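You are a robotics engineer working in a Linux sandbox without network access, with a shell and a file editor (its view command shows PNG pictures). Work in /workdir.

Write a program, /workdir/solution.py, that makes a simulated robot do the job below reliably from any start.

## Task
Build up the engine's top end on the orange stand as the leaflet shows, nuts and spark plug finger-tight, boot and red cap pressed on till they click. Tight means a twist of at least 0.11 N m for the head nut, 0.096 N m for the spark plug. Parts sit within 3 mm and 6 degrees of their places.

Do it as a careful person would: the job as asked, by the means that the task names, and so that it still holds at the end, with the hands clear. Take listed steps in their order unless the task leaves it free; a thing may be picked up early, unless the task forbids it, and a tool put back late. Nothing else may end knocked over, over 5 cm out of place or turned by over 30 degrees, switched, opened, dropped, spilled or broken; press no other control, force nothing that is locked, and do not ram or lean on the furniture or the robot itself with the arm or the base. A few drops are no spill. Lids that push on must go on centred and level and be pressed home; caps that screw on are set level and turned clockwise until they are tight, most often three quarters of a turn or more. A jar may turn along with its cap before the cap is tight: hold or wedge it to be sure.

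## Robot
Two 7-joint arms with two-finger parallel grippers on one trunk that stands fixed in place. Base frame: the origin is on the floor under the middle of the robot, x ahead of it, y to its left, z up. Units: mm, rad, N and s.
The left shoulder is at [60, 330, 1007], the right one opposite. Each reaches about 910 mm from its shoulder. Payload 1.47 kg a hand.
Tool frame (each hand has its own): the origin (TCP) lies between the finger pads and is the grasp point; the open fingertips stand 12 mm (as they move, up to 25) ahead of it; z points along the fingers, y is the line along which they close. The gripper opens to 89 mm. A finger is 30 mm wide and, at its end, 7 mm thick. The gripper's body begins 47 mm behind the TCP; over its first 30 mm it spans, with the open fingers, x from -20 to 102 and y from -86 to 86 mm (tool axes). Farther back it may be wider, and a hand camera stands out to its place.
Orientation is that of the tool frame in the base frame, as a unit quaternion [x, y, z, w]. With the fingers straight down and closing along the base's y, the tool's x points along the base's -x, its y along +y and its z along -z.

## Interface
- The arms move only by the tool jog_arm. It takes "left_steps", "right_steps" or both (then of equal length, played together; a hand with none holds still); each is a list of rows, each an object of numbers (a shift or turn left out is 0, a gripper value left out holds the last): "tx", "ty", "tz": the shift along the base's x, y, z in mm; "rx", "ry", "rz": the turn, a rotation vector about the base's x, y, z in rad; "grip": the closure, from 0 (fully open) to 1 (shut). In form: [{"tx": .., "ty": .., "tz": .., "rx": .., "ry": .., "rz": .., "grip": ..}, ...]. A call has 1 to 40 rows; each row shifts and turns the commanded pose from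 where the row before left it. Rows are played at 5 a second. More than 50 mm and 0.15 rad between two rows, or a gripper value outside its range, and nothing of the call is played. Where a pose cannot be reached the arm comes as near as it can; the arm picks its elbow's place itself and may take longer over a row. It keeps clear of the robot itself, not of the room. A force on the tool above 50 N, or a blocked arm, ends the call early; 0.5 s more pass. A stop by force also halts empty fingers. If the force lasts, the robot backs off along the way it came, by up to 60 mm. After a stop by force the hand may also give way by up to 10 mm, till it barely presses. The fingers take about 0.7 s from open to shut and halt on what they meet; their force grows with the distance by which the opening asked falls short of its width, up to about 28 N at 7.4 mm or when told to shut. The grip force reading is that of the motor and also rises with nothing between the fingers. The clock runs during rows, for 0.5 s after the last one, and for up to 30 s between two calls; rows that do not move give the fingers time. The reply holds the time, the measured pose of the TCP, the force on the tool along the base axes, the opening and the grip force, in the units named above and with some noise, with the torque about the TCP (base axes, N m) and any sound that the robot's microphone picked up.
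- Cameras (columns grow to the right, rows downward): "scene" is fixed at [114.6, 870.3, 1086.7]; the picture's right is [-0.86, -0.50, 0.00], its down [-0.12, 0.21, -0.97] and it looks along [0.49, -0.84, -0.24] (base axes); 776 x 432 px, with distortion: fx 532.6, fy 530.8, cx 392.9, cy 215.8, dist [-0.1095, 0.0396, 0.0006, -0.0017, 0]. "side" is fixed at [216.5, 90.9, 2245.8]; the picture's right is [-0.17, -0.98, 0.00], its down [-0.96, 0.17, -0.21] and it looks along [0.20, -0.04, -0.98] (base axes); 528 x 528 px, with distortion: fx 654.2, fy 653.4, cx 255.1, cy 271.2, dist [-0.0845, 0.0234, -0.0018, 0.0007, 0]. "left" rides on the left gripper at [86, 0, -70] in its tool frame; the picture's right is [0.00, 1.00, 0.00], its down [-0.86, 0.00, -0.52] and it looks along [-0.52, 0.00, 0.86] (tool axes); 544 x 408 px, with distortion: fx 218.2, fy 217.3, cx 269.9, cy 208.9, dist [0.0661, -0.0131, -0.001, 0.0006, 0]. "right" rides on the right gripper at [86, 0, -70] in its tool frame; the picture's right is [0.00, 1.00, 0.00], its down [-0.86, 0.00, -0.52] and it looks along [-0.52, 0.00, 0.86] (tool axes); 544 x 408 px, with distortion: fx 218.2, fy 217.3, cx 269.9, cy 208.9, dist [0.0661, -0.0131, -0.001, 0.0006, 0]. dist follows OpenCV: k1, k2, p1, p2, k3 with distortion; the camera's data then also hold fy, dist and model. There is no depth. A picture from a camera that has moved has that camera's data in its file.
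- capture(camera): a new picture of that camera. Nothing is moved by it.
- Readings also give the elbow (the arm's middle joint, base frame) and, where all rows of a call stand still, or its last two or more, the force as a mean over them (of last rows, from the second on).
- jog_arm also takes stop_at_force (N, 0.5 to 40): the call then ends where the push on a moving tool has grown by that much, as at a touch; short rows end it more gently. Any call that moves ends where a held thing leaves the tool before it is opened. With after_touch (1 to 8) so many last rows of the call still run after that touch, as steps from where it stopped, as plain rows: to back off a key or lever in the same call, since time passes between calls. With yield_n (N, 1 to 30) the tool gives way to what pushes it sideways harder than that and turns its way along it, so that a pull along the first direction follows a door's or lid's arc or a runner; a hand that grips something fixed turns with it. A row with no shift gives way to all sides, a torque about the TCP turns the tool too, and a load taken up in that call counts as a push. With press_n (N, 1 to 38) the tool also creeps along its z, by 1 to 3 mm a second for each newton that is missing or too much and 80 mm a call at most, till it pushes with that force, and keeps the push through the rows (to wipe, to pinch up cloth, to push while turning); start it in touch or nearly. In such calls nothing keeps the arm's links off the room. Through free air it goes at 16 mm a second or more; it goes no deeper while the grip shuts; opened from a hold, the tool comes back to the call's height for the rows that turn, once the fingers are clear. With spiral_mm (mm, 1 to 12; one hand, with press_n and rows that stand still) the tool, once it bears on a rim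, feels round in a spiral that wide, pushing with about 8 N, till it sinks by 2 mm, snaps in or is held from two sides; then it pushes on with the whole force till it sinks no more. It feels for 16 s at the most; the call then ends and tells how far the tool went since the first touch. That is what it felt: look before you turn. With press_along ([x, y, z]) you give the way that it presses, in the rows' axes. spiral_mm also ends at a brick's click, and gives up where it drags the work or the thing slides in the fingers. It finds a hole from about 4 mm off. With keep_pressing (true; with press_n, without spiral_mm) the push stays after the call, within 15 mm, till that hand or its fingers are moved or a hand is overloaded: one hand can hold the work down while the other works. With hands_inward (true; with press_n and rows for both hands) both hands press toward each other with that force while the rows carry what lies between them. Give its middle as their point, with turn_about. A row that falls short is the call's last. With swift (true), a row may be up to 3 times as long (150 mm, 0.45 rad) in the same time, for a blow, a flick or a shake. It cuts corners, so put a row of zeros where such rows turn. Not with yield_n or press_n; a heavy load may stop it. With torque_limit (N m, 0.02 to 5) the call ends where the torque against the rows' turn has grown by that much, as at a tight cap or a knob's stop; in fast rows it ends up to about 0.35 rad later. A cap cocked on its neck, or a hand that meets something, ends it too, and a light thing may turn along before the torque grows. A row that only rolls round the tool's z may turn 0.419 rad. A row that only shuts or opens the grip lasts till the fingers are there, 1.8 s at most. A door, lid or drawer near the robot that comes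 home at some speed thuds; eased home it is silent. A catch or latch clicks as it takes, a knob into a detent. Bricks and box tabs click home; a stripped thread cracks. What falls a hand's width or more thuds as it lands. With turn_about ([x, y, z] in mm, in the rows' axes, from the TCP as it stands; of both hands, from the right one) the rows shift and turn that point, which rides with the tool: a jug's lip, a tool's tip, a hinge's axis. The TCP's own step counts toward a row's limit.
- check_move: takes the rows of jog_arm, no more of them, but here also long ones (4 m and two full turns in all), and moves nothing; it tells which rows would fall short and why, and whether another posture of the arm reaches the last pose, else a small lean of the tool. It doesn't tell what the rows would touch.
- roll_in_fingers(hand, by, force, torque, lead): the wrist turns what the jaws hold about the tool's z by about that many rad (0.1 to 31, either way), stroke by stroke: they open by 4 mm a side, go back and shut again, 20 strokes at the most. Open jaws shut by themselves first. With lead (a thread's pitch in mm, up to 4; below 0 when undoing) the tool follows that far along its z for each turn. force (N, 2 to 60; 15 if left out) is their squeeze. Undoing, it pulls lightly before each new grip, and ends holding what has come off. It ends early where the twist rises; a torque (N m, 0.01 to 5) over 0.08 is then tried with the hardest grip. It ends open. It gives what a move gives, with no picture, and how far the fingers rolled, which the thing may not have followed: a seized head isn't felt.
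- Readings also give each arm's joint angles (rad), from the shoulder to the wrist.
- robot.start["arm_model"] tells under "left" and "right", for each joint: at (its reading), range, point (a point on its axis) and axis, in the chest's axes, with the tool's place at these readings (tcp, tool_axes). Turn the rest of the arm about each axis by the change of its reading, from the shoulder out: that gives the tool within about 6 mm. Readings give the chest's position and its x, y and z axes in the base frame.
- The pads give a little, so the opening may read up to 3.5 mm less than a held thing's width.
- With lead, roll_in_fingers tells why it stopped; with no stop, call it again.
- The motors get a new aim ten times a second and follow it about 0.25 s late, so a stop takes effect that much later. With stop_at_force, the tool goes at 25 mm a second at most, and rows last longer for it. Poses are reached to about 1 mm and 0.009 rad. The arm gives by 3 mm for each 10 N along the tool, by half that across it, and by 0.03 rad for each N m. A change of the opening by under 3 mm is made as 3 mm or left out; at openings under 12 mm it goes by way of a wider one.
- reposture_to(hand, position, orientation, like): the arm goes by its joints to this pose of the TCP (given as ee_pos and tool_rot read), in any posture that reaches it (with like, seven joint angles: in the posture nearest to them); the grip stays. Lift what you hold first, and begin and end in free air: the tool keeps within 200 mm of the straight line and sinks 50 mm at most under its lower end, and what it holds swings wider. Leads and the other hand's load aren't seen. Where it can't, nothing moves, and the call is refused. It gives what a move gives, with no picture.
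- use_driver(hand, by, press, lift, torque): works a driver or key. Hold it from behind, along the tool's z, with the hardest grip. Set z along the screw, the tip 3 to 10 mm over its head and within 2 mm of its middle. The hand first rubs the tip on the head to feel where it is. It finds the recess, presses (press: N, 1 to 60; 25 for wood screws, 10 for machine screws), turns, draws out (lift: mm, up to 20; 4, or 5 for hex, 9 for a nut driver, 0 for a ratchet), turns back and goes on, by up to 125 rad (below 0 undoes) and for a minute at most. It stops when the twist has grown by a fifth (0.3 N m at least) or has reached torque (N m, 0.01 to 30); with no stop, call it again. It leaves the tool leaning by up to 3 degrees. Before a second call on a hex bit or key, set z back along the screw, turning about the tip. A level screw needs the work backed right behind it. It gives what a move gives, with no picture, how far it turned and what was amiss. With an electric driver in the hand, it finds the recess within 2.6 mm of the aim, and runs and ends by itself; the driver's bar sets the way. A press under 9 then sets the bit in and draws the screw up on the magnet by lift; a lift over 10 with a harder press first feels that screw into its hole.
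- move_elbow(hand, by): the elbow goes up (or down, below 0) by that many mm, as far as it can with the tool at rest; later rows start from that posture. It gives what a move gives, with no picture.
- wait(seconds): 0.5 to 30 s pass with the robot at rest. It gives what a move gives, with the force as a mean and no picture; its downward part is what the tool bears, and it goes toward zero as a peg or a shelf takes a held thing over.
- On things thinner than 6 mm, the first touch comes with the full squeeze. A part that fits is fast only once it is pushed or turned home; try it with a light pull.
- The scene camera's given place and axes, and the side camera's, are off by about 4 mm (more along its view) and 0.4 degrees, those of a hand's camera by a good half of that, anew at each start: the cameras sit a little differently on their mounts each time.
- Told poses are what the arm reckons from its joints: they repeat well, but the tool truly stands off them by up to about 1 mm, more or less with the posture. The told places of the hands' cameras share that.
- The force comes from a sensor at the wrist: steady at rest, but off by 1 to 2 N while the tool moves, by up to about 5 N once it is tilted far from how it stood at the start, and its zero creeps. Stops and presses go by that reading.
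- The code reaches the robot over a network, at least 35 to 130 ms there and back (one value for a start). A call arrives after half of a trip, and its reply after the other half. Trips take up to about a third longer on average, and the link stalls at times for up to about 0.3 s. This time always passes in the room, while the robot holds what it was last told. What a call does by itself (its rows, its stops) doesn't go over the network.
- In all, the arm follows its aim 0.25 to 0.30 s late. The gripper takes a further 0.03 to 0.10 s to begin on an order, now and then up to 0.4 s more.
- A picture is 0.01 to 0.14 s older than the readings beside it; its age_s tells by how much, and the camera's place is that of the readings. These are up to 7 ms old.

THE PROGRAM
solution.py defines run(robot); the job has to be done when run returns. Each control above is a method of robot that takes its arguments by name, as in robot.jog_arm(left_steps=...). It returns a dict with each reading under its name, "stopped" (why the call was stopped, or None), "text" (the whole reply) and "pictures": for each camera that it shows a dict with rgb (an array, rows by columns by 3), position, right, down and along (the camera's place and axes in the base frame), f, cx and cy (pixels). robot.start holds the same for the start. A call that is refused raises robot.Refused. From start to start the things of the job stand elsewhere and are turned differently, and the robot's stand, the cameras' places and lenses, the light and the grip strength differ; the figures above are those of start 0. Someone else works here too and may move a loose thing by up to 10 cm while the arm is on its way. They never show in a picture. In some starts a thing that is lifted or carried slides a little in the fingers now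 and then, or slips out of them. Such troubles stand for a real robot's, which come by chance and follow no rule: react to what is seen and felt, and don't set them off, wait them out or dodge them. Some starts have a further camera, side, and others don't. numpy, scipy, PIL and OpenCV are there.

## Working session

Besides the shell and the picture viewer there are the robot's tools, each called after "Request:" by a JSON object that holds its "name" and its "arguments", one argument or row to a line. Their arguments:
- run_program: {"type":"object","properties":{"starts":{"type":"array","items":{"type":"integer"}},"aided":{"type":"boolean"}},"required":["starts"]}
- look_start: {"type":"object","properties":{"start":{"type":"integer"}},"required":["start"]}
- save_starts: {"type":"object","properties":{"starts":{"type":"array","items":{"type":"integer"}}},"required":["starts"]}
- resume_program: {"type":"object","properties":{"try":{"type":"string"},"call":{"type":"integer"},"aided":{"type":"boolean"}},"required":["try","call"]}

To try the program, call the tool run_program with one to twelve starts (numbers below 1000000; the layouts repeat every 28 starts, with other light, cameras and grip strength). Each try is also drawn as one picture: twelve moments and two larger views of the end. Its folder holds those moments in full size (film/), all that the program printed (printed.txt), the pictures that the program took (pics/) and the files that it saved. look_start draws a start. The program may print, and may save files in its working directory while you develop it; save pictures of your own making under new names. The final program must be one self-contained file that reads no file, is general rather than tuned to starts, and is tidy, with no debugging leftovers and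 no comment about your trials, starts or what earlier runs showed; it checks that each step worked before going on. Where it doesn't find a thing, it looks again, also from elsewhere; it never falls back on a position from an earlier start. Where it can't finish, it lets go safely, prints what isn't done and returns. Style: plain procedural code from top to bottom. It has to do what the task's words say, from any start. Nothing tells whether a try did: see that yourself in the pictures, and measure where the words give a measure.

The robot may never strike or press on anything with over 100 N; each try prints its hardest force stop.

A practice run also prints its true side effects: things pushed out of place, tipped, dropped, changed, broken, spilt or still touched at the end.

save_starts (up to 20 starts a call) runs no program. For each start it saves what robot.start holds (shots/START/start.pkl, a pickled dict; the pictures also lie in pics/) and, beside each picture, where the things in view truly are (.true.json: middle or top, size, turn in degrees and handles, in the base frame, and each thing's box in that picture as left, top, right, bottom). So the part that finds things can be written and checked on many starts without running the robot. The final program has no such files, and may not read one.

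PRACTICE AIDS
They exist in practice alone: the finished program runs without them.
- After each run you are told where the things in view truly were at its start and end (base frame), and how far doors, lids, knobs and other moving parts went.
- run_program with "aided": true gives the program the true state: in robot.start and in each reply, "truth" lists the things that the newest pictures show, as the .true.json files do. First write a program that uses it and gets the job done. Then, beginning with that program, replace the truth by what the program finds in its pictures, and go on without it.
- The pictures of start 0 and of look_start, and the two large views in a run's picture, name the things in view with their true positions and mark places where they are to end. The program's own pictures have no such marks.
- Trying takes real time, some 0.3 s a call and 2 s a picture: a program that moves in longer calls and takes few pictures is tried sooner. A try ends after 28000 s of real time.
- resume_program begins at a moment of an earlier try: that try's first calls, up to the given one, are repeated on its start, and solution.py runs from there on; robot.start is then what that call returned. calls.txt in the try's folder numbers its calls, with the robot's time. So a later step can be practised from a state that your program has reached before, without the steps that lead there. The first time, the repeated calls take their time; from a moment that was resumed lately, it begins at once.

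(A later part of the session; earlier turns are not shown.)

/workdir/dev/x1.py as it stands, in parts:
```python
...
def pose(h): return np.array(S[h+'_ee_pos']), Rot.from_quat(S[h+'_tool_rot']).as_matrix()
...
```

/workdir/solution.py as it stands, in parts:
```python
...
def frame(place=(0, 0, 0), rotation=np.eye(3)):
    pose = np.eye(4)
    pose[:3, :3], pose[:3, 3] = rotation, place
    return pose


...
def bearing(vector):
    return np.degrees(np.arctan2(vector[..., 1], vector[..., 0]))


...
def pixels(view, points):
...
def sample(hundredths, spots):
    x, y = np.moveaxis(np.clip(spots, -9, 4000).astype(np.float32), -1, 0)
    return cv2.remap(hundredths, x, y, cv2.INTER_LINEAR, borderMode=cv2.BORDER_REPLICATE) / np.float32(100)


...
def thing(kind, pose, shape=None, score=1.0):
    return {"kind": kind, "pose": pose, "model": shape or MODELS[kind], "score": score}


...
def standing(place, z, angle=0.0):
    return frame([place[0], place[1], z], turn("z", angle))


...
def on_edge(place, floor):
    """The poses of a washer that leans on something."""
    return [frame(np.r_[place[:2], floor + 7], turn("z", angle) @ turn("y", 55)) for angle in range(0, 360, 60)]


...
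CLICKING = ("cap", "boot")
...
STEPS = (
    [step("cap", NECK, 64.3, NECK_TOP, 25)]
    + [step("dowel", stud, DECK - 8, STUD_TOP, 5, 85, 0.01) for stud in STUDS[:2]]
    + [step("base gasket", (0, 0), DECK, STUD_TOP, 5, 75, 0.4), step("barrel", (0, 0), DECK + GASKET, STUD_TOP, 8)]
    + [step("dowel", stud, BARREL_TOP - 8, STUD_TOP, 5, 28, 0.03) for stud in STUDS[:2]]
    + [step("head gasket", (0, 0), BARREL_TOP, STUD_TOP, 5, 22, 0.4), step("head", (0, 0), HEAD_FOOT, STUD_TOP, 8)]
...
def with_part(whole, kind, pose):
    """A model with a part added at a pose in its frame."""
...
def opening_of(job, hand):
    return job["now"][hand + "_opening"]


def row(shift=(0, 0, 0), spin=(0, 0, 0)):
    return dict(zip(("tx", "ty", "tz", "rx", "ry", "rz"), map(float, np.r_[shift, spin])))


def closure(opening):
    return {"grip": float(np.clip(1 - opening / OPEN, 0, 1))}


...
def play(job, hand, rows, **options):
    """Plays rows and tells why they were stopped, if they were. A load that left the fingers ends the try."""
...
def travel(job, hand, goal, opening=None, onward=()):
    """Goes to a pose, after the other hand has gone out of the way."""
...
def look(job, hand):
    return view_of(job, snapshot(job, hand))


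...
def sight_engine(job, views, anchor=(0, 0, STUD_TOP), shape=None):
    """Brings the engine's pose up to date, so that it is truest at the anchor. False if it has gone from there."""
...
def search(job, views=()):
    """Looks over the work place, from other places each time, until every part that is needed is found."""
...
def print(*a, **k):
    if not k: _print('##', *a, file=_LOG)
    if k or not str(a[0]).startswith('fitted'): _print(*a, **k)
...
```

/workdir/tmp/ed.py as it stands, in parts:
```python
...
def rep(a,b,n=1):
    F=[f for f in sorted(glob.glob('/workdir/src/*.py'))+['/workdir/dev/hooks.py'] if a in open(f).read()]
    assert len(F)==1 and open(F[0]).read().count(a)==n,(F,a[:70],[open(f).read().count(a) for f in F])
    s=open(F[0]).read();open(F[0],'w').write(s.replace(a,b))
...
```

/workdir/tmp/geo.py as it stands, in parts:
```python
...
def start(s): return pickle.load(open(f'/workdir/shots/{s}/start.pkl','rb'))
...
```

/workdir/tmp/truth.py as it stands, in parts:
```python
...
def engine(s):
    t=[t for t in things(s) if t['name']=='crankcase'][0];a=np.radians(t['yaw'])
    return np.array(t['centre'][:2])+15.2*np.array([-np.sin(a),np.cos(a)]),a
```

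```bash
cd /workdir; cat src/i_steps.py
```

```text
# ---------------------------------------------------------------- handling the parts

def approach(job, plan, goal):
    """Brings the hand over a part, looking at it from nearer each time. Returns the plan as it then stands."""
    item, height = plan["item"], 60
    for _ in range(6):
        hand, pose, opening = plan["hand"], plan["pose"], plan["opening"]
        if height > 30:
            travel(job, hand, clear_over(job, hand, shifted(pose, UP * height), opening, 15), opening, [pose])
        else:
            above = shifted(pose, UP * height)
            move(job, hand, frame(np.r_[above[:2, 3], tool_pose(job, hand)[2, 3]], above[:3, :3]), 0.7)
            if feel_down(job, hand, tool_pose(job, hand)[2, 3] - above[2, 3], 5):
                move(job, hand, shifted(tool_pose(job, hand), UP * 20))
        look_again(job, hand, item)
        plan = best_plan(job, item, goal, [hand], pose) or best_plan(job, item, goal)
        if plan is None:
            raise Missed(f"the {item['kind']} can't be taken as it lies")
        near = (plan["hand"] == hand and apart(plan["pose"][:3, :3], pose[:3, :3]) < 18
                and np.linalg.norm((plan["pose"] - pose)[:2, 3]) < 16)
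        if near and height < 60:
            return plan
        height = 24 if near else 60
    raise Missed(f"the {item['kind']} can't be made out")


def way_out(pose):
    """The steepest way up along the fingers' pads."""
    return unit(UP - pose[2, 1] * pose[:3, 1])


def pick(job, plan, goal):
    """Takes a part and lifts it."""
    plan = approach(job, plan, goal)
    hand, item, pose, width = plan["hand"], plan["item"], plan["pose"], plan["width"]
    way = way_out(pose)
    item.update(views=[], confirmed=False, tries=item.get("tries", 0) + 1)
    job["tried"].append(pose)
    if abs(opening_of(job, hand) - plan["opening"]) > 2:
        play(job, hand, [closure(plan["opening"])])
    thin = GRIPS[item["kind"]][0]["thin"]
    settle(job, hand, shifted(pose, 22 * way), 0.5 if thin else 0.9)
    touched = feel_down(job, hand, (tool_pose(job, hand) - pose)[:3, 3] @ way + 4 * plan["touching"], 4, way)
    if touched and height_of(job, hand) - pose[2, 3] > 3 + fingertip(opening_of(job, hand)) - fingertip(width):
        move(job, hand, shifted(pose, 40 * way), 0.4)
        raise Missed(f"the fingers met something beside the {item['kind']}")
    if thin and not touched:
        settle(job, hand, pose, 0.6, (1, 1, 1))
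    taken = tool_pose(job, hand)
    hold = frame((np.linalg.inv(taken) @ pose)[:3, 3] * [1, 0, 1]) @ np.linalg.inv(pose) @ levelled(item)
    asked = width - 5 if plan["touching"] or width < 4 else width - 7 if width > 80 else 0
    bear_down = [row(-2.5 * way), row()] + [closure(width + by) for by in (5, 2, -1) if width + by < plan["opening"] - 3]
    play(job, hand, bear_down * bool(touched and plan["touching"]) + [closure(asked)])
    least = max(asked + 2.5, min(8, width - 7) if item.get("rough") else width - (11 if item["kind"] in CLICKING else 7))
    if not least < opening_of(job, hand) < width + 3:
        play(job, hand, [closure(plan["opening"])] + [row(10 * way)] * 4)
        raise Missed(f"the fingers didn't get hold of the {item['kind']}")
    job["load"] = dict(thing(item["kind"], hold), hand=hand, width=width, asked=asked, rested=item["pose"],
                       taken=taken, tries=item["tries"])
    play(job, hand, [row(8 * way)] * 2 + [row(15 * UP)] * 2)
    job["parts"] = [other for other in job["parts"] if other is not item]


def release_pose(job, goal):
    """The tool's best pose for bringing its load to one of the goal's targets."""
    load = job["load"]
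    pose = best_release(job, free_space(job, everything(job)), load["hand"], np.linalg.inv(load["pose"])[None],
                        np.array([load["width"]]), np.zeros(1), goal, slack=2)[2]
    if pose is None:
        raise Missed(f"the {load['kind']} can't be put down as it is held")
    return pose


def let_go(job, rise):
    """Opens the fingers a little and lifts them off the load. Returns where that was let go."""
    load, job["load"] = job["load"], None
    hand = load["hand"]
    pose = tool_pose(job, hand) @ load["pose"]
    count, way = int(rise // 12) + 1, way_out(tool_pose(job, hand))
    play(job, hand, [closure(load["width"] + 7), row(), row(4 * way)] + [row(rise / count * way)] * count)
    return pose


def lay_down(job, goal=None):
    """Lays the load down at a goal. With none, it goes back where it was taken, unless that was on the engine."""
    load = job["load"]
    if goal is None and load["rested"][2, 3] < job["bench"] + 40:
        pose = load["taken"]
    else:
        pose = release_pose(job, goal or goal_aside(job, dict(load, pose=load["rested"])))
    travel(job, load["hand"], shifted(pose, 25 * UP), onward=[pose])
    settle(job, load["hand"], shifted(pose, 20 * UP), 0.9)
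    feel_down(job, load["hand"], 21, 3)
    target = pose @ load["pose"]
    let_go(job, 35)
    if not (goal and goal["tilt"]):  # what tips over has to be looked for
        job["parts"].append(dict(thing(load["kind"], target), views=[], tries=0 if goal else load["tries"]))


def set_aside(job, item, onward=None):
    """Moves a part to where it is out of the way and easy to take."""
    plan, goal = plan_aside(job, item, onward)
    if plan is None:
        return False
    pick(job, plan, goal)
    lay_down(job, goal)
    return True


def drag(job, item):
    """Drags a part under the fingertips to where it can be taken. False if there is no such way."""
    plan = plan_drag(job, item)
    if plan is None:
        return False
    hand, opening, pose, target = plan
    travel(job, hand, clear_over(job, hand, shifted(pose, 50 * UP), opening, 15), opening, [pose])
    planned = dict(item)
    look_again(job, hand, item)
    if np.linalg.norm(middle_of(item) - middle_of(planned)) > 4:
        return True
    settle(job, hand, shifted(pose, middle_of(item) - middle_of(planned) + 15 * UP), 0.9)
    feel_down(job, hand, 19, 3)
    way = [dragged(planned, target, share) @ tool_pose(job, hand) for share in np.linspace(0, 1, 5)]
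    play(job, hand, rows_along(way, 0.15), press_n=6, press_along=[0, 0, -1])
    play(job, hand, [row(5 * UP)] + [row(15 * UP)] * 3)
    item.update(pose=target, views=[], tries=0, reviewed=False, rough=False)
    look_again(job, hand, item)
    return True


def line_up(job, task):
    """Brings the load just over its place, by sight. Returns the tool's pose at the seat and where to let go."""
    load, over = job["load"], UP * (task["entry"] + 8)
    hand, pose = load["hand"], release_pose(job, goal_of(job, task))
    for attempt in range(5):
        travel(job, hand, shifted(pose, over), onward=[pose])
        view = look(job, hand)
        sight_load(job, view)
        if (pose @ load["pose"])[2, 2] < 0 and task["kind"] != "dowel":
            raise Missed(f"the {task['kind']} is upside down")
        if not sight_engine(job, [view], task["seat"][:3, 3] + UP * task["entry"]) and attempt == 0:
            find_engine_again(job)
            pose = release_pose(job, goal_of(job, task))
            continue
        poses = alike(task["kind"], job["engine"]["pose"] @ task["seat"], 1) @ np.linalg.inv(load["pose"])
        before, pose = pose, poses[apart(poses[:, :3, :3], pose[:3, :3]).argmin()]
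        space = free_space(job, everything(job))
        drop = -headroom(space, pose[None], min(load["width"] + 6, OPEN), load["width"], slack=2)[0][0]
        if drop > task["drop"] + 4:
            pose = release_pose(job, goal_of(job, task))
        elif np.linalg.norm((pose - before)[:3, 3]) < 5 + attempt and apart(pose[:3, :3], before[:3, :3]) < 4 + attempt:
            settle(job, hand, shifted(pose, over - 2 * UP))
            return pose, float(np.clip(drop, 0, task["drop"]))
    raise Missed(f"the {task['kind']} can't be lined up")


def feel_round(job, hand, press):
    """Feels for the hole under the load and pushes it in. Returns the reply."""
    return call(job, "jog_arm", **{hand + "_steps": [row()] * 3}, press_n=press, spiral_mm=3, press_along=[0, 0, -1])


def lower(job, task, seat_z, drop):
    """Lowers the load toward its seat, feeling round where it bears on a rim. Tells whether it got there."""
    hand, kind = job["load"]["hand"], task["kind"]
    loose = kind == "dowel" or drop > 8.2
    level = seat_z + (drop if loose else min(drop, 5))
    for _ in range(8):
        before = height_of(job, hand)
        feel_down(job, hand, before - (level if loose else seat_z - 3), 4)
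        if height_of(job, hand) < level + 2:
            return True
        if before - height_of(job, hand) < 1.5:
            before = height_of(job, hand)
            in_hole = feel_round(job, hand, task["press"])["stopped"]
            sunk = before - height_of(job, hand)
            if height_of(job, hand) < level + (4 if in_hole and sunk < 1 else 2):
                return True
            if sunk < 1:
                return False
    return False


def slip_on(job, level, leeway):
    """Lowers a washer over its stud's tip till the fingers meet the fins. False if it bears on the tip."""
    hand = job["load"]["hand"]
    for _ in range(3):
        play(job, hand, [row(-UP)] * int(height_of(job, hand) - level + 2.5), stop_at_force=2)
        if height_of(job, hand) < level + leeway:
            return True
    return False


def push_on(job, task, seat_z):
    """Pushes the held cap or boot onto its place. Tells whether it is on, clicked home or not."""
    hand = job["load"]["hand"]
    job["clicked"] = False
    feel_down(job, hand, height_of(job, hand) - seat_z - 1, 4)
    for press in (task["press"], 35):
        if not job["clicked"]:
            feel_round(job, hand, press)
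    return job["clicked"] or height_of(job, hand) < seat_z + 5


def press_home(job, task):
    """Presses the cap or the boot with the shut fingers till it clicks."""
    hand = job["turner"]
    top = carry(job["engine"]["pose"] @ task["seat"], UP * 2 * MODELS[task["kind"]]["middle"][2])
    pose = frame(top + UP * (fingertip(4) + 15), turn("z", bearing(top - job["shoulders"][hand])) @ DOWN)
    travel(job, hand, pose, 4)
    feel_down(job, hand, 17, 4)
    for press in (task["press"], 35):
        if not job["clicked"]:
            play(job, hand, [row()] * 8, press_n=press)
    move(job, hand, shifted(pose, 10 * UP), 0.4)
    if not job["clicked"]:
        print(f"the {task['kind']} was pressed, but no click was heard")


def rub_home(job, task, pose):
    """Rubs a gasket that hangs on a dowel from its pose down into its place, under the fingertips."""
    hand, seat = job["turner"], job["engine"]["pose"] @ task["seat"]
    poses = alike(task["kind"], seat) @ frame(UP * (task["entry"] + fingertip(76) + 10), DOWN)
    over = poses[np.abs(twist(job["shoulders"][hand], poses)).argmin()]
    travel(job, hand, over, 76)
    settle(job, hand, over)
    feel_down(job, hand, task["entry"] + 10, 4)
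    way = [dragged(thing(task["kind"], pose), seat, share) @ tool_pose(job, hand) for share in (0, 1)]
    play(job, hand, [row()] * 3 + rows_along(way, 0.05) + [row()] * 3, press_n=5, press_along=[0, 0, -1])
    for _ in range(2):
        if height_of(job, hand) > seat[2, 3] + GASKET + fingertip(76) + 2:
            feel_round(job, hand, task["press"])
    move(job, hand, over, 0.4)


def unhook(job, task, pose):
    """Strokes over a washer that hangs aslant on its stud's tip, from its low side on, so that it tips and falls."""
    hand, way = job["turner"], -unit(pose[:3, 2] * LEVEL)
    start = carry(job["engine"]["pose"] @ task["seat"], UP * (task["entry"] + fingertip(4) + 1.2)) - 15 * way
    poses = np.array([frame(start, turn("z", bearing(way) + angle) @ DOWN) for angle in (-90, 90)])
    start = poses[np.abs(twist(job["shoulders"][hand], poses)).argmin()]
    travel(job, hand, shifted(start, 15 * UP), 4)
    settle(job, hand, start, 0.6, (0.5, 0.5, 1))
    play(job, hand, [row(1.5 * way)] * 12, stop_at_force=8)
    play(job, hand, [row(8 * UP)] * 2 + [closure(30)])


def put(job, task):
    """Brings the load into its place on the engine and lets go of it."""
    hand = job["load"]["hand"]
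    for attempt in range(3):
        pose, drop = line_up(job, task)
        if task["kind"] == "washer":
            there = slip_on(job, pose[2, 3] + drop, 0.3 + attempt)
        else:
            there = push_on(job, task, pose[2, 3]) if task["kind"] in CLICKING else lower(job, task, pose[2, 3], drop)
        if there:
            let_go(job, min(pose[2, 3] + task["entry"] + 35 - height_of(job, hand), 70))
            return
        now = tool_pose(job, hand)
        move(job, hand, shifted(now, UP * (pose[2, 3] + task["entry"] + 8 - now[2, 3])), 0.3)
    raise Missed(f"the {task['kind']} doesn't go into its place")


def check_seat(job, hand, task, seat, rolls=(None, -60, 60)):
    """Looks whether a part sits at a seat (a pose in the engine's frame); else it is a loose part again.

    It looks with the tool rolled so far from facing outward; for None, from where the hand is.
    A gasket or a washer that hangs over its seat is helped down.
    """
    kind, engine, views, found = task["kind"], job["engine"], [], None
    shape, rolls = with_part(engine["model"], kind, seat), list(rolls) * (2 if kind == "washer" else 1)
    while rolls:
        roll = rolls.pop(0)
        if roll is not None:
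            place = (engine["pose"] @ seat)[:3, 3]
            over = frame(place, turn("z", bearing(place - job["shoulders"][hand]) + roll) @ DOWN)
            over[2, 3] = job["bench"] + max(STUD_TOP, seat[2, 3] + 2 * MODELS[kind]["middle"][2]) + 35
            travel(job, hand, clear_over(job, hand, over, opening_of(job, hand), 15))
        view = look(job, hand)
        sight_engine(job, [view], seat[:3, 3], shape)
        views.append(in_frame(view, engine["pose"]))
        found = seen_at(job, kind, seat, views)
        if found and np.linalg.norm((found["pose"] - seat)[:3, 3]) < 2.5 and found["pose"][2, 2] > 0.994:
            return
        hangs = found and rolls and np.linalg.norm((found["pose"] - seat)[:2, 3]) < 3
        if hangs and kind.endswith("gasket"):
            rub_home(job, task, engine["pose"] @ found["pose"])
            views = []
        elif hangs and kind == "washer" and found["pose"][2, 2] < 0.9 and len(views) > 1:
            unhook(job, task, engine["pose"] @ found["pose"])
            views = []
    if found:
        job["parts"].append(dict(found, pose=engine["pose"] @ found["pose"], views=[]))
    raise Missed(f"the {kind} isn't seen in its place")


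def stroke(job, hand, opening):
    """Takes a new grip and turns clockwise. Returns the angle (rad) and the twist (N m); None if nothing is there."""
    back = 2.65 - (1 if hand == "left" else -1) * job["now"][hand + "_joint angles"][6]
    count = int(abs(back) // 0.415) + 1
    play(job, hand, [closure(opening)] + [row(spin=UP * back / count)] * count + [row(), closure(0)])
    if opening_of(job, hand) < 9:
        return None
    start, twists = job["now"][hand + "_joint angles"][6], [0.0]
    if play(job, hand, [row(spin=UP * -0.415)] * 13, torque_limit=0.12):
        for count in (3, 1, 1, 1, 1):
            play(job, hand, [row(spin=UP * -0.05)] * count)
            twists.append(job["now"][hand + "_moment"][2])
            if twists[-1] > 0.18:
                break
    return abs(job["now"][hand + "_joint angles"][6] - start), max(twists)


def screw_down(job, task):
    """Turns a nut or the plug clockwise with the fingers, stroke by stroke, until it is tight."""
    kind, hand, engine = task["kind"], job["turner"], job["engine"]
    opening, tips = 23 if kind == "nut" else 27, job["bench"] + HEAD_FOOT + HEAD + 4.2
    top = task["seat"] @ frame(UP * (2 * MODELS[kind]["middle"][2] + 6 + fingertip(opening)))
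    rotation = turn("z", bearing((engine["pose"] @ top)[:3, 3] - job["shoulders"][hand]) + 40) @ DOWN
    for _ in range(3):
        hover = frame((engine["pose"] @ top)[:3, 3], rotation)
        travel(job, hand, hover, opening)
        if not sight_engine(job, [look(job, hand)], task["seat"][:3, 3], with_part(engine["model"], kind, task["seat"])):
            find_engine_again(job)
        elif np.linalg.norm((engine["pose"] @ top - hover)[:3, 3]) < 6:
            break
    hover = frame((engine["pose"] @ top)[:3, 3], rotation)
    settle(job, hand, hover)
    feel_down(job, hand, height_of(job, hand) - fingertip(opening) - tips, 4)
    turned, twisted = 0.0, 0.0
    while turned < 65 and twisted < 0.14 and height_of(job, hand) < tips + fingertip(opening) + 5:
        result = stroke(job, hand, opening)
        if result is None:
            break
        turned, twisted = turned + max(result[0], 2), result[1]
    count = int((hover[2, 3] - tips - 20) // 10) + 1
    play(job, hand, [closure(opening), row()] + [row(10 * UP)] * count)
    if twisted < 0.14:
        check_seat(job, hand, task, task["seat"])
        job["parts"].append(dict(thing(kind, engine["pose"] @ task["seat"]), views=[]))
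        raise Missed(f"the {kind} doesn't take the thread")
    if turned < 25:
        check_seat(job, hand, task, task["tight"])


def choose(job, task):
    """The plan for the easiest of the parts that a step could use, or None."""
    goal, plans = goal_of(job, task), []
    usable = [item for item in job["parts"]
              if item["kind"] == task["kind"] and item.get("tries", 0) < 3 and not item.get("rough")]
    for item in sorted(usable, key=lambda item: -item["score"]):
        plans += [plan for plan in [best_plan(job, item, goal)] if plan]
        if plans and plans[-1]["cost"] < 3:
            break
    return min(plans, key=lambda plan: plan["cost"] + plan["item"].get("tries", 0), default=None)


def make_room(job, task):
    """Does something about parts that can't be fitted as they lie. False if there is nothing to be done.

    It lays one of them aside, looks at one from near, lays a neighbour aside, takes one roughly or drags one away.
    """
    stuck = [item for item in job["parts"] if item["kind"] == task["kind"]]
    if any(set_aside(job, item, goal_of(job, task)) for item in stuck if item.get("tries", 0) < 4):
        return True
    for item in stuck:
        if not item.get("reviewed"):
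            item["reviewed"] = True
            hand = min(HANDS, key=lambda hand: np.linalg.norm(job["shoulders"][hand] - middle_of(item)))
            stand_over(job, hand, middle_of(item) + (-25, 0, 150))
            look_again(job, hand, item)
            return True
    for item in stuck:
        for other in neighbours(job["parts"], middle_of(item), 75):
            in_way = other["kind"] not in (item["kind"], "washer") and not can_take(job, item, everything(job, item))
            if in_way and can_take(job, item, [one for one in everything(job, item) if one is not other]):
                if set_aside(job, other):
                    return True
    for item in stuck:
        item["tries"] = 0
        if item["kind"] not in ("washer", "head") and not item.get("rough"):
            item["rough"] = True
            return True
    return any(drag(job, item) for item in stuck if middle_of(item)[2] < job["bench"] + 40)


def install(job, task, plan):
    """Takes a part, puts it in its place and makes it fast. One that slips out over its place may fall into it."""
    pick(job, plan, goal_of(job, task))
    hand, job["clicked"] = job["load"]["hand"], False
    try:
        put(job, task)
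    except Missed as reason:
        away = (tool_pose(job, hand) - job["engine"]["pose"] @ task["seat"])[:2, 3]
        if job["load"] or np.linalg.norm(away) > 60:
            raise
        print(f"{reason} over its place")
        check_seat(job, hand, task, task["seat"], (0, -60, 60))
    if task["kind"] in CLICKING and not job["clicked"]:
        hand = job["turner"]
        press_home(job, task)
    if task["kind"] in ("nut", "plug"):
        screw_down(job, task)
    else:
        check_seat(job, hand, task, task["seat"])
    job["engine"]["model"] = with_part(job["engine"]["model"], task["kind"], task["tight"])


def do_step(job, task):
    """Fits one part, trying again where a try goes wrong."""
    dead_ends = 0
    for attempt in range(24):
        try:
            if job["load"]:
                lay_down(job)
            if attempt in (9, 17) or not any(item["kind"] == task["kind"] for item in job["parts"]):
                search(job)
            if not any(item["kind"] == task["kind"] for item in job["parts"]):
                raise Failed(f"no {task['kind']} can be found")
            plan = choose(job, task)
            if plan:
                install(job, task, plan)
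                return
            if not make_room(job, task):
                dead_ends += 1
                if dead_ends > 3:
                    break
                search(job)
        except (Missed, job["robot"].Refused) as reason:
            print(f"{reason}; trying again")
    raise Failed(f"the {task['kind']} couldn't be fitted")


def slide_stand(job, shift):
    """Draws the stand nearer by the engine's piston."""
    engine, options = job["engine"], []
    for hand, angle, (lean, z) in itertools.product(HANDS, range(0, 360, 90), ((0, 118), (10, 120), (20, 130))):
        pose = engine["pose"] @ frame(UP * z, turn("z", angle) @ turn("y", -lean) @ DOWN)
        options.append((awkwardness(job, hand, pose[None], 198 - z)[0] + lean / 15, hand, pose, 198 - z))
    _, hand, pose, over = min(options, key=lambda option: option[0])
    travel(job, hand, shifted(pose, UP * over), 62)
    before = engine["pose"]
    if not sight_engine(job, [look(job, hand)], (0, 0, 117)):
        find_engine_again(job)
        return
    pose = engine["pose"] @ np.linalg.inv(before) @ pose
    settle(job, hand, shifted(pose, UP * over))
    feel_down(job, hand, over, 6)
    play(job, hand, [closure(0)])
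    start = tool_pose(job, hand)
    if start[2, 3] < pose[2, 3] + 6 and 42 < opening_of(job, hand) < 52:
        move(job, hand, shifted(start, shift + 4 * unit(shift)), 0.2)
        engine["pose"] = shifted(engine["pose"], (tool_pose(job, hand) - start)[:3, 3] * LEVEL)
        move(job, hand, shifted(tool_pose(job, hand), -3 * unit(shift)))
    play(job, hand, [closure(62), row()] + [row(UP * over / 6)] * 6)
    sight_engine(job, [look(job, hand)])


def in_the_way(job, shift):
    """The parts that the stand would run into, or that would lie too near the built engine to be taken."""
    engine, shape = job["engine"], job["engine"]["model"]
    for task in STEPS:
        shape = with_part(shape, task["kind"], task["tight"])
    built = thing("engine", shifted(engine["pose"], shift), shape)
    return [item for item in neighbours(job["parts"], built["pose"][:3, 3], 150 + np.linalg.norm(shift))
            if shift.any() and highest_within(free_space(job, [item]), swept_plate(engine, shift)) > job["bench"] + 1
            or is_round(item["kind"]) and not can_take(job, item, job["boards"] + [built])]


def bring_in_reach(job):
    """Makes sure that one hand can stand straight over every stud, as it must to turn the nuts."""
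    for _ in range(8):
        job["turner"], shift = best_slide(job)
        shift *= np.linalg.norm(shift) >= 8
        try:
            if any(set_aside(job, item) for item in in_the_way(job, shift)):
                continue
            if not shift.any():
                return
            slide_stand(job, shift)
        except Missed as reason:
            print(f"{reason}; trying again")
            if job["load"]:
                lay_down(job)


def order_washers(job):
    """Puts those studs first that the washers are the hardest to bring to, for they are to have the first choice."""
    def ease(task):
        plans = [best_plan(job, item, goal_of(job, task)) for item in job["parts"] if item["kind"] == "washer"]
        return sum(20 - plan["cost"] for plan in plans if plan)

    count = sum(task["kind"] == "washer" for task in job["to do"])
    job["to do"][:count] = sorted(job["to do"][:count], key=ease)


def finish(job):
    """Lays down what is still held and takes both hands clear."""
    try:
        if job["load"]:
            lay_down(job)
        for hand in HANDS:
            park(job, hand)
    except (Missed, job["robot"].Refused) as reason:
        print(f"the hands can't be taken clear: {reason}")


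def run(robot):
    chest = np.array(robot.start["chest position"], float)
    job = {"robot": robot, "now": dict(robot.start), "load": None, "clicked": False, "cameras": {}, "to do": list(STEPS),
           "shoulders": {"left": chest + (60, 330, 0), "right": chest + (60, -330, 0)},
           "banned": {hand: [] for hand in HANDS}, "tried": [], "mistakes": [],
           "offsets": np.array([(60, 60, 40), (-50, -70, 60), (0, 110, 90)]),
           "bench": chest[2] - 267, "low": np.array([0.0, -700.0]), "high": np.array([1000.0, 700.0]),
           "engine": None, "boards": [], "clutter": [], "parts": []}
    try:
        survey(job)
        bring_in_reach(job)
        while job["to do"]:
            if job["to do"][0]["kind"] == "washer":
                order_washers(job)
            do_step(job, job["to do"][0])
            print(f"fitted: {job['to do'].pop(0)['kind']}")
    except (Failed, Missed, robot.Refused) as reason:
        print(f"stopped: {reason}")
        print("not done: " + ", ".join(task["kind"] for task in job["to do"]))
    finish(job)
```

```bash
cd /workdir; awk 'length>120 {print FILENAME": "FNR": "length": "$0}' src/*.py; cat build.py; cat dev/hooks.py; cat tmp/s1.py; python -m pyflakes solution.py 2>&1 | head
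```

```text
src/d_find.py: 139: 125:         steep = [(pose, [6, 6, 1.5, 25, 25, 25]) for pose in on_edge(place, floor) if patch["length"] > 1.3 * patch["width"]]
src/d_find.py: 167: 123:         inner, outer = (sum(sample(view["shades"][shade], pixels(view, points @ turns.inv().as_matrix() + places[:, None]))
src/f_plan.py: 174: 121:         costs += (np.linalg.norm((poses - pose)[:, :3, 3], axis=1) < 25) * (np.abs(poses[:, :3, 1] @ pose[:3, 1]) > 0.98)
src/h_look.py: 156: 121:     job.update(engine=thing("engine", standing(engine[:3, 3], engine[2, 3], bearing(engine[:3, 0]))), bench=engine[2, 3])
src/h_look.py: 203: 122:         return options + [(standing(place, z + 8 * (kind == "washer" and pose[2, 3] > z + 4)), flat, 0.1) for z in floors]
src/i_steps.py: 53: 121:     bear_down = [row(-2.5 * way), row()] + [closure(width + by) for by in (5, 2, -1) if width + by < plan["opening"] - 3]
src/i_steps.py: 55: 121:     least = max(asked + 2.5, min(8, width - 7) if item.get("rough") else width - (11 if item["kind"] in CLICKING else 7))
src/i_steps.py: 324: 121:         if not sight_engine(job, [look(job, hand)], task["seat"][:3, 3], with_part(engine["model"], kind, task["seat"])):
src/i_steps.py: 511: 121:     job = {"robot": robot, "now": dict(robot.start), "load": None, "clicked": False, "cameras": {}, "to do": list(STEPS),
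import sys,glob
s=''.join(open(f).read() for f in sorted(glob.glob('/workdir/src/[a-z]_*.py')))
if len(sys.argv)>1: s+=open('/workdir/dev/hooks.py').read()+''.join(open('/workdir/dev/%s.py'%m).read() for m in sys.argv[1:] if m!='log')
compile(s,'solution.py','exec');open('/workdir/solution.py','w').write(s);print(len(s.split('\n')),'lines')

# ======== DEV ========
import pickle as _pk, time as _time, traceback as _tb
np.set_printoptions(precision=1, suppress=True, linewidth=220)
_LOG = open('log.txt', 'a', buffering=1); _S = {'n': 0, 'depth': 0, 'looks': 0, 'truth': {}, 'T0': _time.time()}
_NAMES = {'barrel': 'cylinder barrel', 'head': 'cylinder head', 'nut': 'head nut', 'washer': 'copper washer', 'dowel': 'hollow dowel', 'plug': 'spark plug', 'boot': 'plug boot', 'cap': 'filler cap', 'engine': 'crankcase'}
def _log(*a): print(' ' * _S['depth'], *a, file=_LOG)
_print = print
def print(*a, **k):
    if not k: _print('##', *a, file=_LOG)
    if k or not str(a[0]).startswith('fitted'): _print(*a, **k)
def _slim(x):
    if isinstance(x, dict): return {k: _slim(v) for k, v in x.items() if k not in ('robot', 'pictures', 'views', 'arm_model', 'shades')} if 'solids' not in x else x
    if isinstance(x, list): return [_slim(v) for v in x]
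    return x
def _true(kind, place):
    c = [t for t in _S['truth'].get('now', []) if t['name'] == _NAMES.get(kind, kind)]
    if not c: return ''
    t = min(c, key=lambda t: np.linalg.norm(t['centre'] - place)); return 'T%s y%d t%d' % (np.array(t['centre']), t['yaw'], t['tilt'])
def _pose(p): return '%s az%.1f tilt%.1f' % (p[:3, 3], bearing(p[:3, 2] if abs(p[2, 2]) < .8 else p[:3, 0]), np.degrees(np.arccos(np.clip(p[2, 2], -1, 1))))
_call = call
def call(job, control, **a):
    r = _call(job, control, **a); _S['job'] = job
    if 'truth' in r: _S['truth']['now'] = r['truth']
    h = a.get('hand') or a.get('camera') or ('left' if 'left_steps' in a else 'right'); n = job['now']
    if control != 'capture':
        x = ' | '.join(l for l in r['text'].split('\n') if not l.startswith(('left_', 'right_', 'time', 'chest', 'left joints', 'right joints', 'truth'))).split('; the commanded')[0]
        p = tool_pose(job, h)
        _log('.%.0f %s %s%d' % (n['time'], h[0], control[0], len(a.get(h + '_steps', ''))), p[:3, 3], 'ln%.0f tw%.0f' % (np.degrees(np.arccos(np.clip(-p[2, 2], -1, 1))), twist(job['shoulders'][h], p)), 'F', n[h + '_ft_force'], 'Mz', n[h + '_moment'][2], 'op', n[h + '_opening'], 'J', np.array(n[h + '_joint angles'][4:]), x.replace('the force on the tool changed by as much as was asked', 'FORCE')[:200])
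    return r
_snapshot = snapshot
def snapshot(job, hand):
    s = _snapshot(job, hand); _S['looks'] += 1
    st = _tb.extract_stack(); why = [f.name for f in st if f.name in ('sweep', 'find_stand', 'look_again', 'line_up', 'check_seat', 'slide_stand', 'screw_down')]
    pic = dict(s['picture'], rgb=cv2.imencode('.png', s['picture']['rgb'])[1])
    _pk.dump(dict(shot=dict(s, picture=pic), job=_slim(job), why=why, truth=_S['truth'].get('now'), item=_slim(_S.get('item'))), open('look%03d.pkl' % _S['looks'], 'wb'))
    _log('look', _S['looks'], why[-1:])
    return s
def _wrap(name, before=None, after=None):
    f = globals()[name]
    def g(*a, **k):
        if before: before(*a, **k)
        _S['depth'] += 1
        try: r = f(*a, **k)
        finally: _S['depth'] -= 1
        if after: after(r, *a, **k)
        return r
    globals()[name] = g
_fit = fit
def fit(*a, **k):
    r = _fit(*a, **k); _S.setdefault('fits', []).append(r); del _S['fits'][:-4]; return r
def _parts(job):
    for it in job['parts']: _log('  ', it['kind'], '%.2f' % it['score'], middle_of(it), _pose(it['pose']).split('] ')[1])
_wrap('survey', None, lambda r, job: (_log('SURVEY', _pose(job['engine']['pose']), job['now']['time']), _parts(job), _pk.dump(_slim(job), open('world.pkl', 'wb'))))
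_wrap('search', lambda job, v=(): _log('search', {k: lacking(job, k) for k in WANTED if lacking(job, k)}))
_wrap('do_step', lambda job, t: (_log('STEP', len(STEPS) - len(job['to do']), t['kind'], 't', job['now']['time'], 'real %.0f' % (_time.time() - _S['T0'])), _pk.dump(_slim(job), open('step%02d.pkl' % (len(STEPS) - len(job['to do'])), 'wb'))))
_wrap('look_again', lambda job, h, it: (_S.update(item=it), _S.update(was=middle_of(it))), lambda r, job, h, it: _log('again', it['kind'], '%.2f' % it['score'], middle_of(it), _pose(it['pose']).split('] ')[1], 'd', middle_of(it) - _S['was'], _true(it['kind'], middle_of(it))))
_wrap('best_plan', None, lambda r, job, it, *a: _log('plan', it['kind'], r and '%s c%.1f %s op%.0f w%.0f' % (r['hand'], r['cost'], r['pose'][:3, 3], r['opening'], r['width'])))
_wrap('sight_load', lambda job, v: _S.update(was=job['load']['pose']), lambda r, job, v: _log('load', '/'.join('%.2f' % f[1] for f in _S['fits'][-3:]), 'd', carry(job['load']['pose'], job['load']['model']['middle']) - carry(_S['was'], job['load']['model']['middle']), 'a%.1f' % apart(job['load']['pose'][:3, :3], _S['was'][:3, :3]), carry(tool_pose(job, job['load']['hand']) @ job['load']['pose'], job['load']['model']['middle']), _true(job['load']['kind'], tool_pose(job, job['load']['hand'])[:3, 3])))
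_wrap('sight_engine', None, lambda r, job, *a: _log('engine %.2f %.2f' % _S['fits'][-1][1:], _pose(job['engine']['pose']), 'raw', _pose(_S['fits'][-1][0])))
_wrap('seen_at', None, lambda r, job, k, seat, v: _log('seen', k, ['%.2f/%.2f' % f[1:] for f in _S['fits'][-2:]], r and '%s %s' % ((r['pose'] - seat)[:3, 3], _pose(r['pose']).split('] ')[1]), _true(k, (job['engine']['pose'] @ seat)[:3, 3])))
_wrap('lower', lambda job, t, z, d: _log('lower to %.1f drop %.1f' % (z, d)), lambda r, *a: _log('lowered', r))
_wrap('slip_on', lambda job, z, d: _log('lower to %.1f slip' % z), lambda r, *a: _log('lowered', r))
_wrap('push_on', lambda job, t, z: _log('lower to %.1f' % z), lambda r, *a: _log('lowered', r))
_wrap('falls_short', None, lambda r, job, h, p: r and _log('SHORT', job['robot'].check_move(**{h + '_steps': rows_along(p, 3.0)[:40]})['text'][:230], _pose(p[-1])))
_wrap('feel_board', None, lambda r, job: _log('board error %.1f' % r, job['bench']))
_wrap('stroke', None, lambda r, *a: _log('stroke', r and np.array(r) * [1, 100]))
for _n in ('untangle', 'make_room', 'set_aside', 'slide_stand', 'screw_down', 'lay_down', 'press_home', 'drag', 'rub_home', 'unhook'): _wrap(_n, lambda *a, _n=_n: _log(_n.upper()))
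from lib import *
import resource
def replay(run):
    D=[loadlook(f) for f in sorted(glob.glob(run+'/look0[01]*.pkl'))]
    W=pickle.load(open(run+'/world.pkl','rb'))
    ov=[d for d in D if d['why'][-1]=='find_stand'][-1];sw=[d for d in D if d['why'][-1]=='sweep'][:10]
    job=dict(W,parts=[],cameras={},mistakes=[]);job['to do']=list(STEPS);shots=[d['shot'] for d in sw]
    for h in HANDS: calibrate(job,h,[s for s in shots if s['hand']==h])
    dm=[np.abs(job['cameras'][h]['fix']-W['cameras'][h]['fix'])[:3,3].max() for h in HANDS]
    views=[view_of(job,s) for s in shots+[ov['shot']]]
    err=[float(l.split()[2]) for l in open(run+'/log.txt') if 'board error' in l][0];views=[in_frame(v,frame(-UP*err)) for v in views]
    map_bench(job,views,fit(MODELS['engine'],W['engine']['pose'],views,[4,4,.01,.05,.05,3])[0])
    out=[]
    for it in job['parts']:
        o=min((p for p in W['parts'] if p['kind']==it['kind']),key=lambda p:np.linalg.norm(middle_of(p)-middle_of(it)))
        d=np.linalg.norm(middle_of(o)-middle_of(it));a=np.degrees(np.arccos(np.clip(o['pose'][:3,2]@it['pose'][:3,2],-1,1)))
        if d>2 or a>8: out.append('%s d%.1f a%.0f %.2f/%.2f'%(it['kind'],d,a,it['score'],o['score']))
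    print(run[-8:],'mount %.2f %.2f'%tuple(dm),len(job['parts']),len(W['parts']),out,resource.getrusage(0).ru_maxrss//1024,'MB',flush=True)
for r in sorted(glob.glob('/workdir/runs/027_*')): replay(r)
python3.13: No module named pyflakes
```

```bash
cd /workdir/tmp; time OMP_NUM_THREADS=1 python s1.py 2>&1 | tail -40
```

```text
start112 mount 0.00 0.00 19 19 [] 256 MB
start113 mount 0.01 0.00 19 19 [] 258 MB
start114 mount 0.00 0.00 19 19 [] 259 MB
start115 mount 0.00 0.00 19 19 [] 263 MB
start116 mount 0.00 0.01 19 19 [] 263 MB
start117 mount 0.00 0.00 19 19 [] 263 MB
start118 mount 0.00 0.00 19 19 ['nut d2.6 a173 0.87/0.87'] 263 MB
start119 mount 0.01 0.01 19 19 [] 263 MB
start120 mount 0.00 0.00 19 19 ['nut d1.1 a152 0.70/0.74'] 263 MB
start121 mount 0.01 0.00 19 19 [] 263 MB
start122 mount 0.00 0.00 19 19 [] 263 MB
start123 mount 0.00 0.00 19 19 [] 263 MB
real	2m39.649s
user	2m39.038s
sys	0m2.236s
```

```bash
cd /workdir/tmp; cat ed.py; cat > e37.py <<'EOF'
from ed import *
rep('''        steep = [(pose, [6, 6, 1.5, 25, 25, 25]) for pose in on_edge(place, floor) if patch["length"] > 1.3 * patch["width"]]
''','''        oval = patch["length"] > 1.3 * patch["width"]
        steep = [(pose, [6, 6, 1.5, 25, 25, 25]) for pose in on_edge(place, floor) if oval]
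''')
rep('''        inner, outer = (sum(sample(view["shades"][shade], pixels(view, points @ turns.inv().as_matrix() + places[:, None]))
                            for view in views).mean(1) for points in (face, beside))
''','''        placed = [points @ turns.inv().as_matrix() + places[:, None] for points in (face, beside)]
        inner, outer = (sum(sample(view["shades"][shade], pixels(view, points)) for view in views).mean(1)
                        for points in placed)
''')
rep('''        costs += (np.linalg.norm((poses - pose)[:, :3, 3], axis=1) < 25) * (np.abs(poses[:, :3, 1] @ pose[:3, 1]) > 0.98)
''','''        near = np.linalg.norm((poses - pose)[:, :3, 3], axis=1) < 25
        costs += near & (np.abs(poses[:, :3, 1] @ pose[:3, 1]) > 0.98)
''')
rep('''    job.update(engine=thing("engine", standing(engine[:3, 3], engine[2, 3], bearing(engine[:3, 0]))), bench=engine[2, 3])
''','''    job["bench"] = engine[2, 3]
    job["engine"] = thing("engine", standing(engine[:3, 3], job["bench"], bearing(engine[:3, 0])))
''')
rep('''        return options + [(standing(place, z + 8 * (kind == "washer" and pose[2, 3] > z + 4)), flat, 0.1) for z in floors]
''','''        levels = [z + 8 if kind == "washer" and pose[2, 3] > z + 4 else z for z in floors]
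        return options + [(standing(place, z), flat, 0.1) for z in levels]
''')
rep('''    bear_down = [row(-2.5 * way), row()] + [closure(width + by) for by in (5, 2, -1) if width + by < plan["opening"] - 3]
    play(job, hand, bear_down * bool(touched and plan["touching"]) + [closure(asked)])
    least = max(asked + 2.5, min(8, width - 7) if item.get("rough") else width - (11 if item["kind"] in CLICKING else 7))
    if not least < opening_of(job, hand) < width + 3:
''','''    creeping = [closure(width + by) for by in (5, 2, -1) if width + by < plan["opening"] - 3]
    play(job, hand, ([row(-2.5 * way), row()] + creeping if touched and plan["touching"] else []) + [closure(asked)])
    least = min(8, width - 7) if item.get("rough") else width - (11 if item["kind"] in CLICKING else 7)
    if not max(least, asked + 2.5) < opening_of(job, hand) < width + 3:
''')
rep('''    for _ in range(3):
        hover = frame((engine["pose"] @ top)[:3, 3], rotation)
        travel(job, hand, hover, opening)
        if not sight_engine(job, [look(job, hand)], task["seat"][:3, 3], with_part(engine["model"], kind, task["seat"])):
''','''    shape = with_part(engine["model"], kind, task["seat"])
    for _ in range(3):
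        hover = frame((engine["pose"] @ top)[:3, 3], rotation)
        travel(job, hand, hover, opening)
        if not sight_engine(job, [look(job, hand)], task["seat"][:3, 3], shape):
''')
rep('''    job = {"robot": robot, "now": dict(robot.start), "load": None, "clicked": False, "cameras": {}, "to do": list(STEPS),
           "shoulders": {"left": chest + (60, 330, 0), "right": chest + (60, -330, 0)},
''','''    job = {"robot": robot, "now": dict(robot.start), "to do": list(STEPS), "load": None, "clicked": False,
           "shoulders": {"left": chest + (60, 330, 0), "right": chest + (60, -330, 0)}, "cameras": {},
''')
rep('''    """Drags a part under the fingertips to where it can be taken. False if there is no such way."""''','''    """Drags a part with the fingertips to where it can be taken. False if there is no such way."""''')
EOF
python e37.py; cd ..; python build.py; awk 'length>120' solution.py
python - <<'EOF'
import ast,re,collections
s=open('/workdir/solution.py').read();t=ast.parse(s)
names=[n.name for n in t.body if isinstance(n,(ast.FunctionDef,ast.ClassDef))]
for n in t.body:
    if isinstance(n,ast.Assign):
        for x in ast.walk(n.targets[0]):
            if isinstance(x,ast.Name): names.append(x.id)
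loads=collections.Counter(x.id for x in ast.walk(t) if isinstance(x,ast.Name) and isinstance(x.ctx,ast.Load))
print('unused',[n for n in names if not loads[n]], 'dups',[n for n,c in collections.Counter(names).items() if c>1])
import builtins
imps=[a.asname or a.name for n in t.body if isinstance(n,(ast.Import,ast.ImportFrom)) for a in n.names]
print('imports unused',[n for n in imps if not loads[n]])
for f in t.body:
    if isinstance(f,ast.FunctionDef):
        st={x.id for x in ast.walk(f) if isinstance(x,ast.Name) and isinstance(x.ctx,ast.Store)}|{a.arg for x in ast.walk(f) if isinstance(x,ast.arguments) for a in x.args+([x.vararg] if x.vararg else [])+([x.kwarg] if x.kwarg else [])}|{x.name for x in ast.walk(f) if isinstance(x,(ast.FunctionDef,ast.ExceptHandler)) and x is not f and x.name}
        ld={x.id for x in ast.walk(f) if isinstance(x,ast.Name) and isinstance(x.ctx,ast.Load)}
        u=st-ld-{'_'}; und=ld-st-set(names)-set(imps)-set(dir(builtins)); sh=st&(set(names)|set(imps))
        if u or und or sh: print(f.name,'unused',u,'undefined',und,'shadows',sh)
EOF
```

```text
import glob
def rep(a,b,n=1):
    F=[f for f in sorted(glob.glob('/workdir/src/*.py'))+['/workdir/dev/hooks.py'] if a in open(f).read()]
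    assert len(F)==1 and open(F[0]).read().count(a)==n,(F,a[:70],[open(f).read().count(a) for f in F])
    s=open(F[0]).read();open(F[0],'w').write(s.replace(a,b))
def fn(name,new):
    "replace a whole top-level function"
    import re
    for f in sorted(glob.glob('/workdir/src/*.py')):
        s=open(f).read();m=re.search(r'^def %s\(.*?(?=\n\n\n\S|\n\n# ---|\n*\Z)'%name,s,re.S|re.M)
        if m:
            open(f,'w').write(s[:m.start()]+new.strip('\n')+s[m.end():] if new.strip() else s[:m.start()]+s[m.end():].lstrip('\n'));return
    raise KeyError(name)
2327 lines
unused ['run'] dups []
imports unused []
oblong unused set() undefined set() shadows {'step'}
hidden unused set() undefined set() shadows {'gaps', 'thing'}
edge_points unused set() undefined set() shadows {'model'}
likeness unused set() undefined set() shadows {'model'}
fit unused set() undefined set() shadows {'model'}
board_model unused set() undefined set() shadows {'holders'}
grasps_at unused set() undefined set() shadows {'play'}
```

```bash
cd /workdir/tmp; cat > e38.py <<'EOF'
from ed import *
import re
def inside(name,subs):
    for f in sorted(glob.glob('/workdir/src/*.py')):
        s=open(f).read();m=re.search(r'^def %s\(.*?(?=\n\n\n\S|\n\n# ---|\n*\Z)'%name,s,re.S|re.M)
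        if m:
            b=m.group(0);parts=re.split(r'(""".*?""")',b,flags=re.S)
            for a,c in subs: parts=[p if p.startswith('"""') else re.sub(r'(?<!["\w])%s(?!["\w])'%a,c,p) for p in parts]
            open(f,'w').write(s[:m.start()]+''.join(parts)+s[m.end():]);return
    raise KeyError(name)
inside('oblong',[('step','angle'),('steps','angles')])
inside('hidden',[('gaps','heights'),('thing','item')])
for n in ('edge_points','likeness','fit'): inside(n,[('model','shape')])
inside('board_model',[('holders','pins')])
inside('grasps_at',[('play','spare')])
EOF
cp ../solution.py old_solution.py; python e38.py; cd ..; python build.py; diff tmp/old_solution.py solution.py; python build.py log
```

```text
2327 lines
86,88c86,88
<     steps = (0, 30, 60, 90) if corner else (0,)
<     return np.array([np.r_[centre, z] + corner * heading(90 * i + step)
<                      for i, centre in enumerate(centres) for step in steps])
---
>     angles = (0, 30, 60, 90) if corner else (0,)
>     return np.array([np.r_[centre, z] + corner * heading(90 * i + angle)
>                      for i, centre in enumerate(centres) for angle in angles])
202,203c202,203
<     for thing in things:
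<         pose = thing["pose"]
---
>     for item in things:
>         pose = item["pose"]
205,206c205,206
<         for body in thing["model"]["solids"]:
<             gaps = body["planes"][:, :3] @ start + body["planes"][:, 3]
---
>         for body in item["model"]["solids"]:
>             heights = body["planes"][:, :3] @ start + body["planes"][:, 3]
208c208
<             reach = -gaps / rates
---
>             reach = -heights / rates
214c214
< def edge_points(view, model, pose, others):
---
> def edge_points(view, shape, pose, others):
218c218
<     for edge in model["edges"]:
---
>     for edge in shape["edges"]:
241c241
<     blockers = [{"model": model, "pose": pose}] + view["own"] + list(others)
---
>     blockers = [{"model": shape, "pose": pose}] + view["own"] + list(others)
266c266
< def likeness(model, pose, views, others, shifts=np.zeros((1, 3))):
---
> def likeness(shape, pose, views, others, shifts=np.zeros((1, 3))):
268,269c268,269
<     values = [np.full((len(shifts), 3), 0.7 if model["marks"] else 1.0)]
<     for mark, view in itertools.product(model["marks"], views):
---
>     values = [np.full((len(shifts), 3), 0.7 if shape["marks"] else 1.0)]
>     for mark, view in itertools.product(shape["marks"], views):
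274c274
<         points = points[~hidden(view, points, [{"model": model, "pose": pose}] + view["own"] + list(others))]
---
>         points = points[~hidden(view, points, [{"model": shape, "pose": pose}] + view["own"] + list(others))]
280c280
< def fit(model, guess, views, spread, others=(), spans=(6, 4, 3, 2, 2)):
---
> def fit(shape, guess, views, spread, others=(), spans=(6, 4, 3, 2, 2)):
287c287
<     middle = carry(guess, model["middle"])
---
>     middle = carry(guess, shape["middle"])
291c291
<             edges = [edge_points(view, model, pose, others) for view in views]
---
>             edges = [edge_points(view, shape, pose, others) for view in views]
314c314
<         pose = frame(middle + change[:3] - rotation @ model["middle"], rotation)
---
>         pose = frame(middle + change[:3] - rotation @ shape["middle"], rotation)
316c316
<     return pose, score * (0.3 + 0.7 * likeness(model, pose, views, others)[0]), in_sight
---
>     return pose, score * (0.3 + 0.7 * likeness(shape, pose, views, others)[0]), in_sight
434c434
< def board_model(side, holders):
---
> def board_model(side, pins):
437,438c437,438
<     posts = [post(radius, BOARD, BOARD + height, x, y, 12) for x, y, radius, height in holders]
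<     tops = np.array([[x, y, BOARD + height] for x, y, radius, height in holders if radius < 4])
---
>     posts = [post(radius, BOARD, BOARD + height, x, y, 12) for x, y, radius, height in pins]
>     tops = np.array([[x, y, BOARD + height] for x, y, radius, height in pins if radius < 4])
1016,1017c1016,1017
<     for play, extra in ((14, 0.0), (7, 0.7)):
<         opening = min(width + play, OPEN)
---
>     for spare, extra in ((14, 0.0), (7, 0.7)):
>         opening = min(width + spare, OPEN)
2395 lines
```

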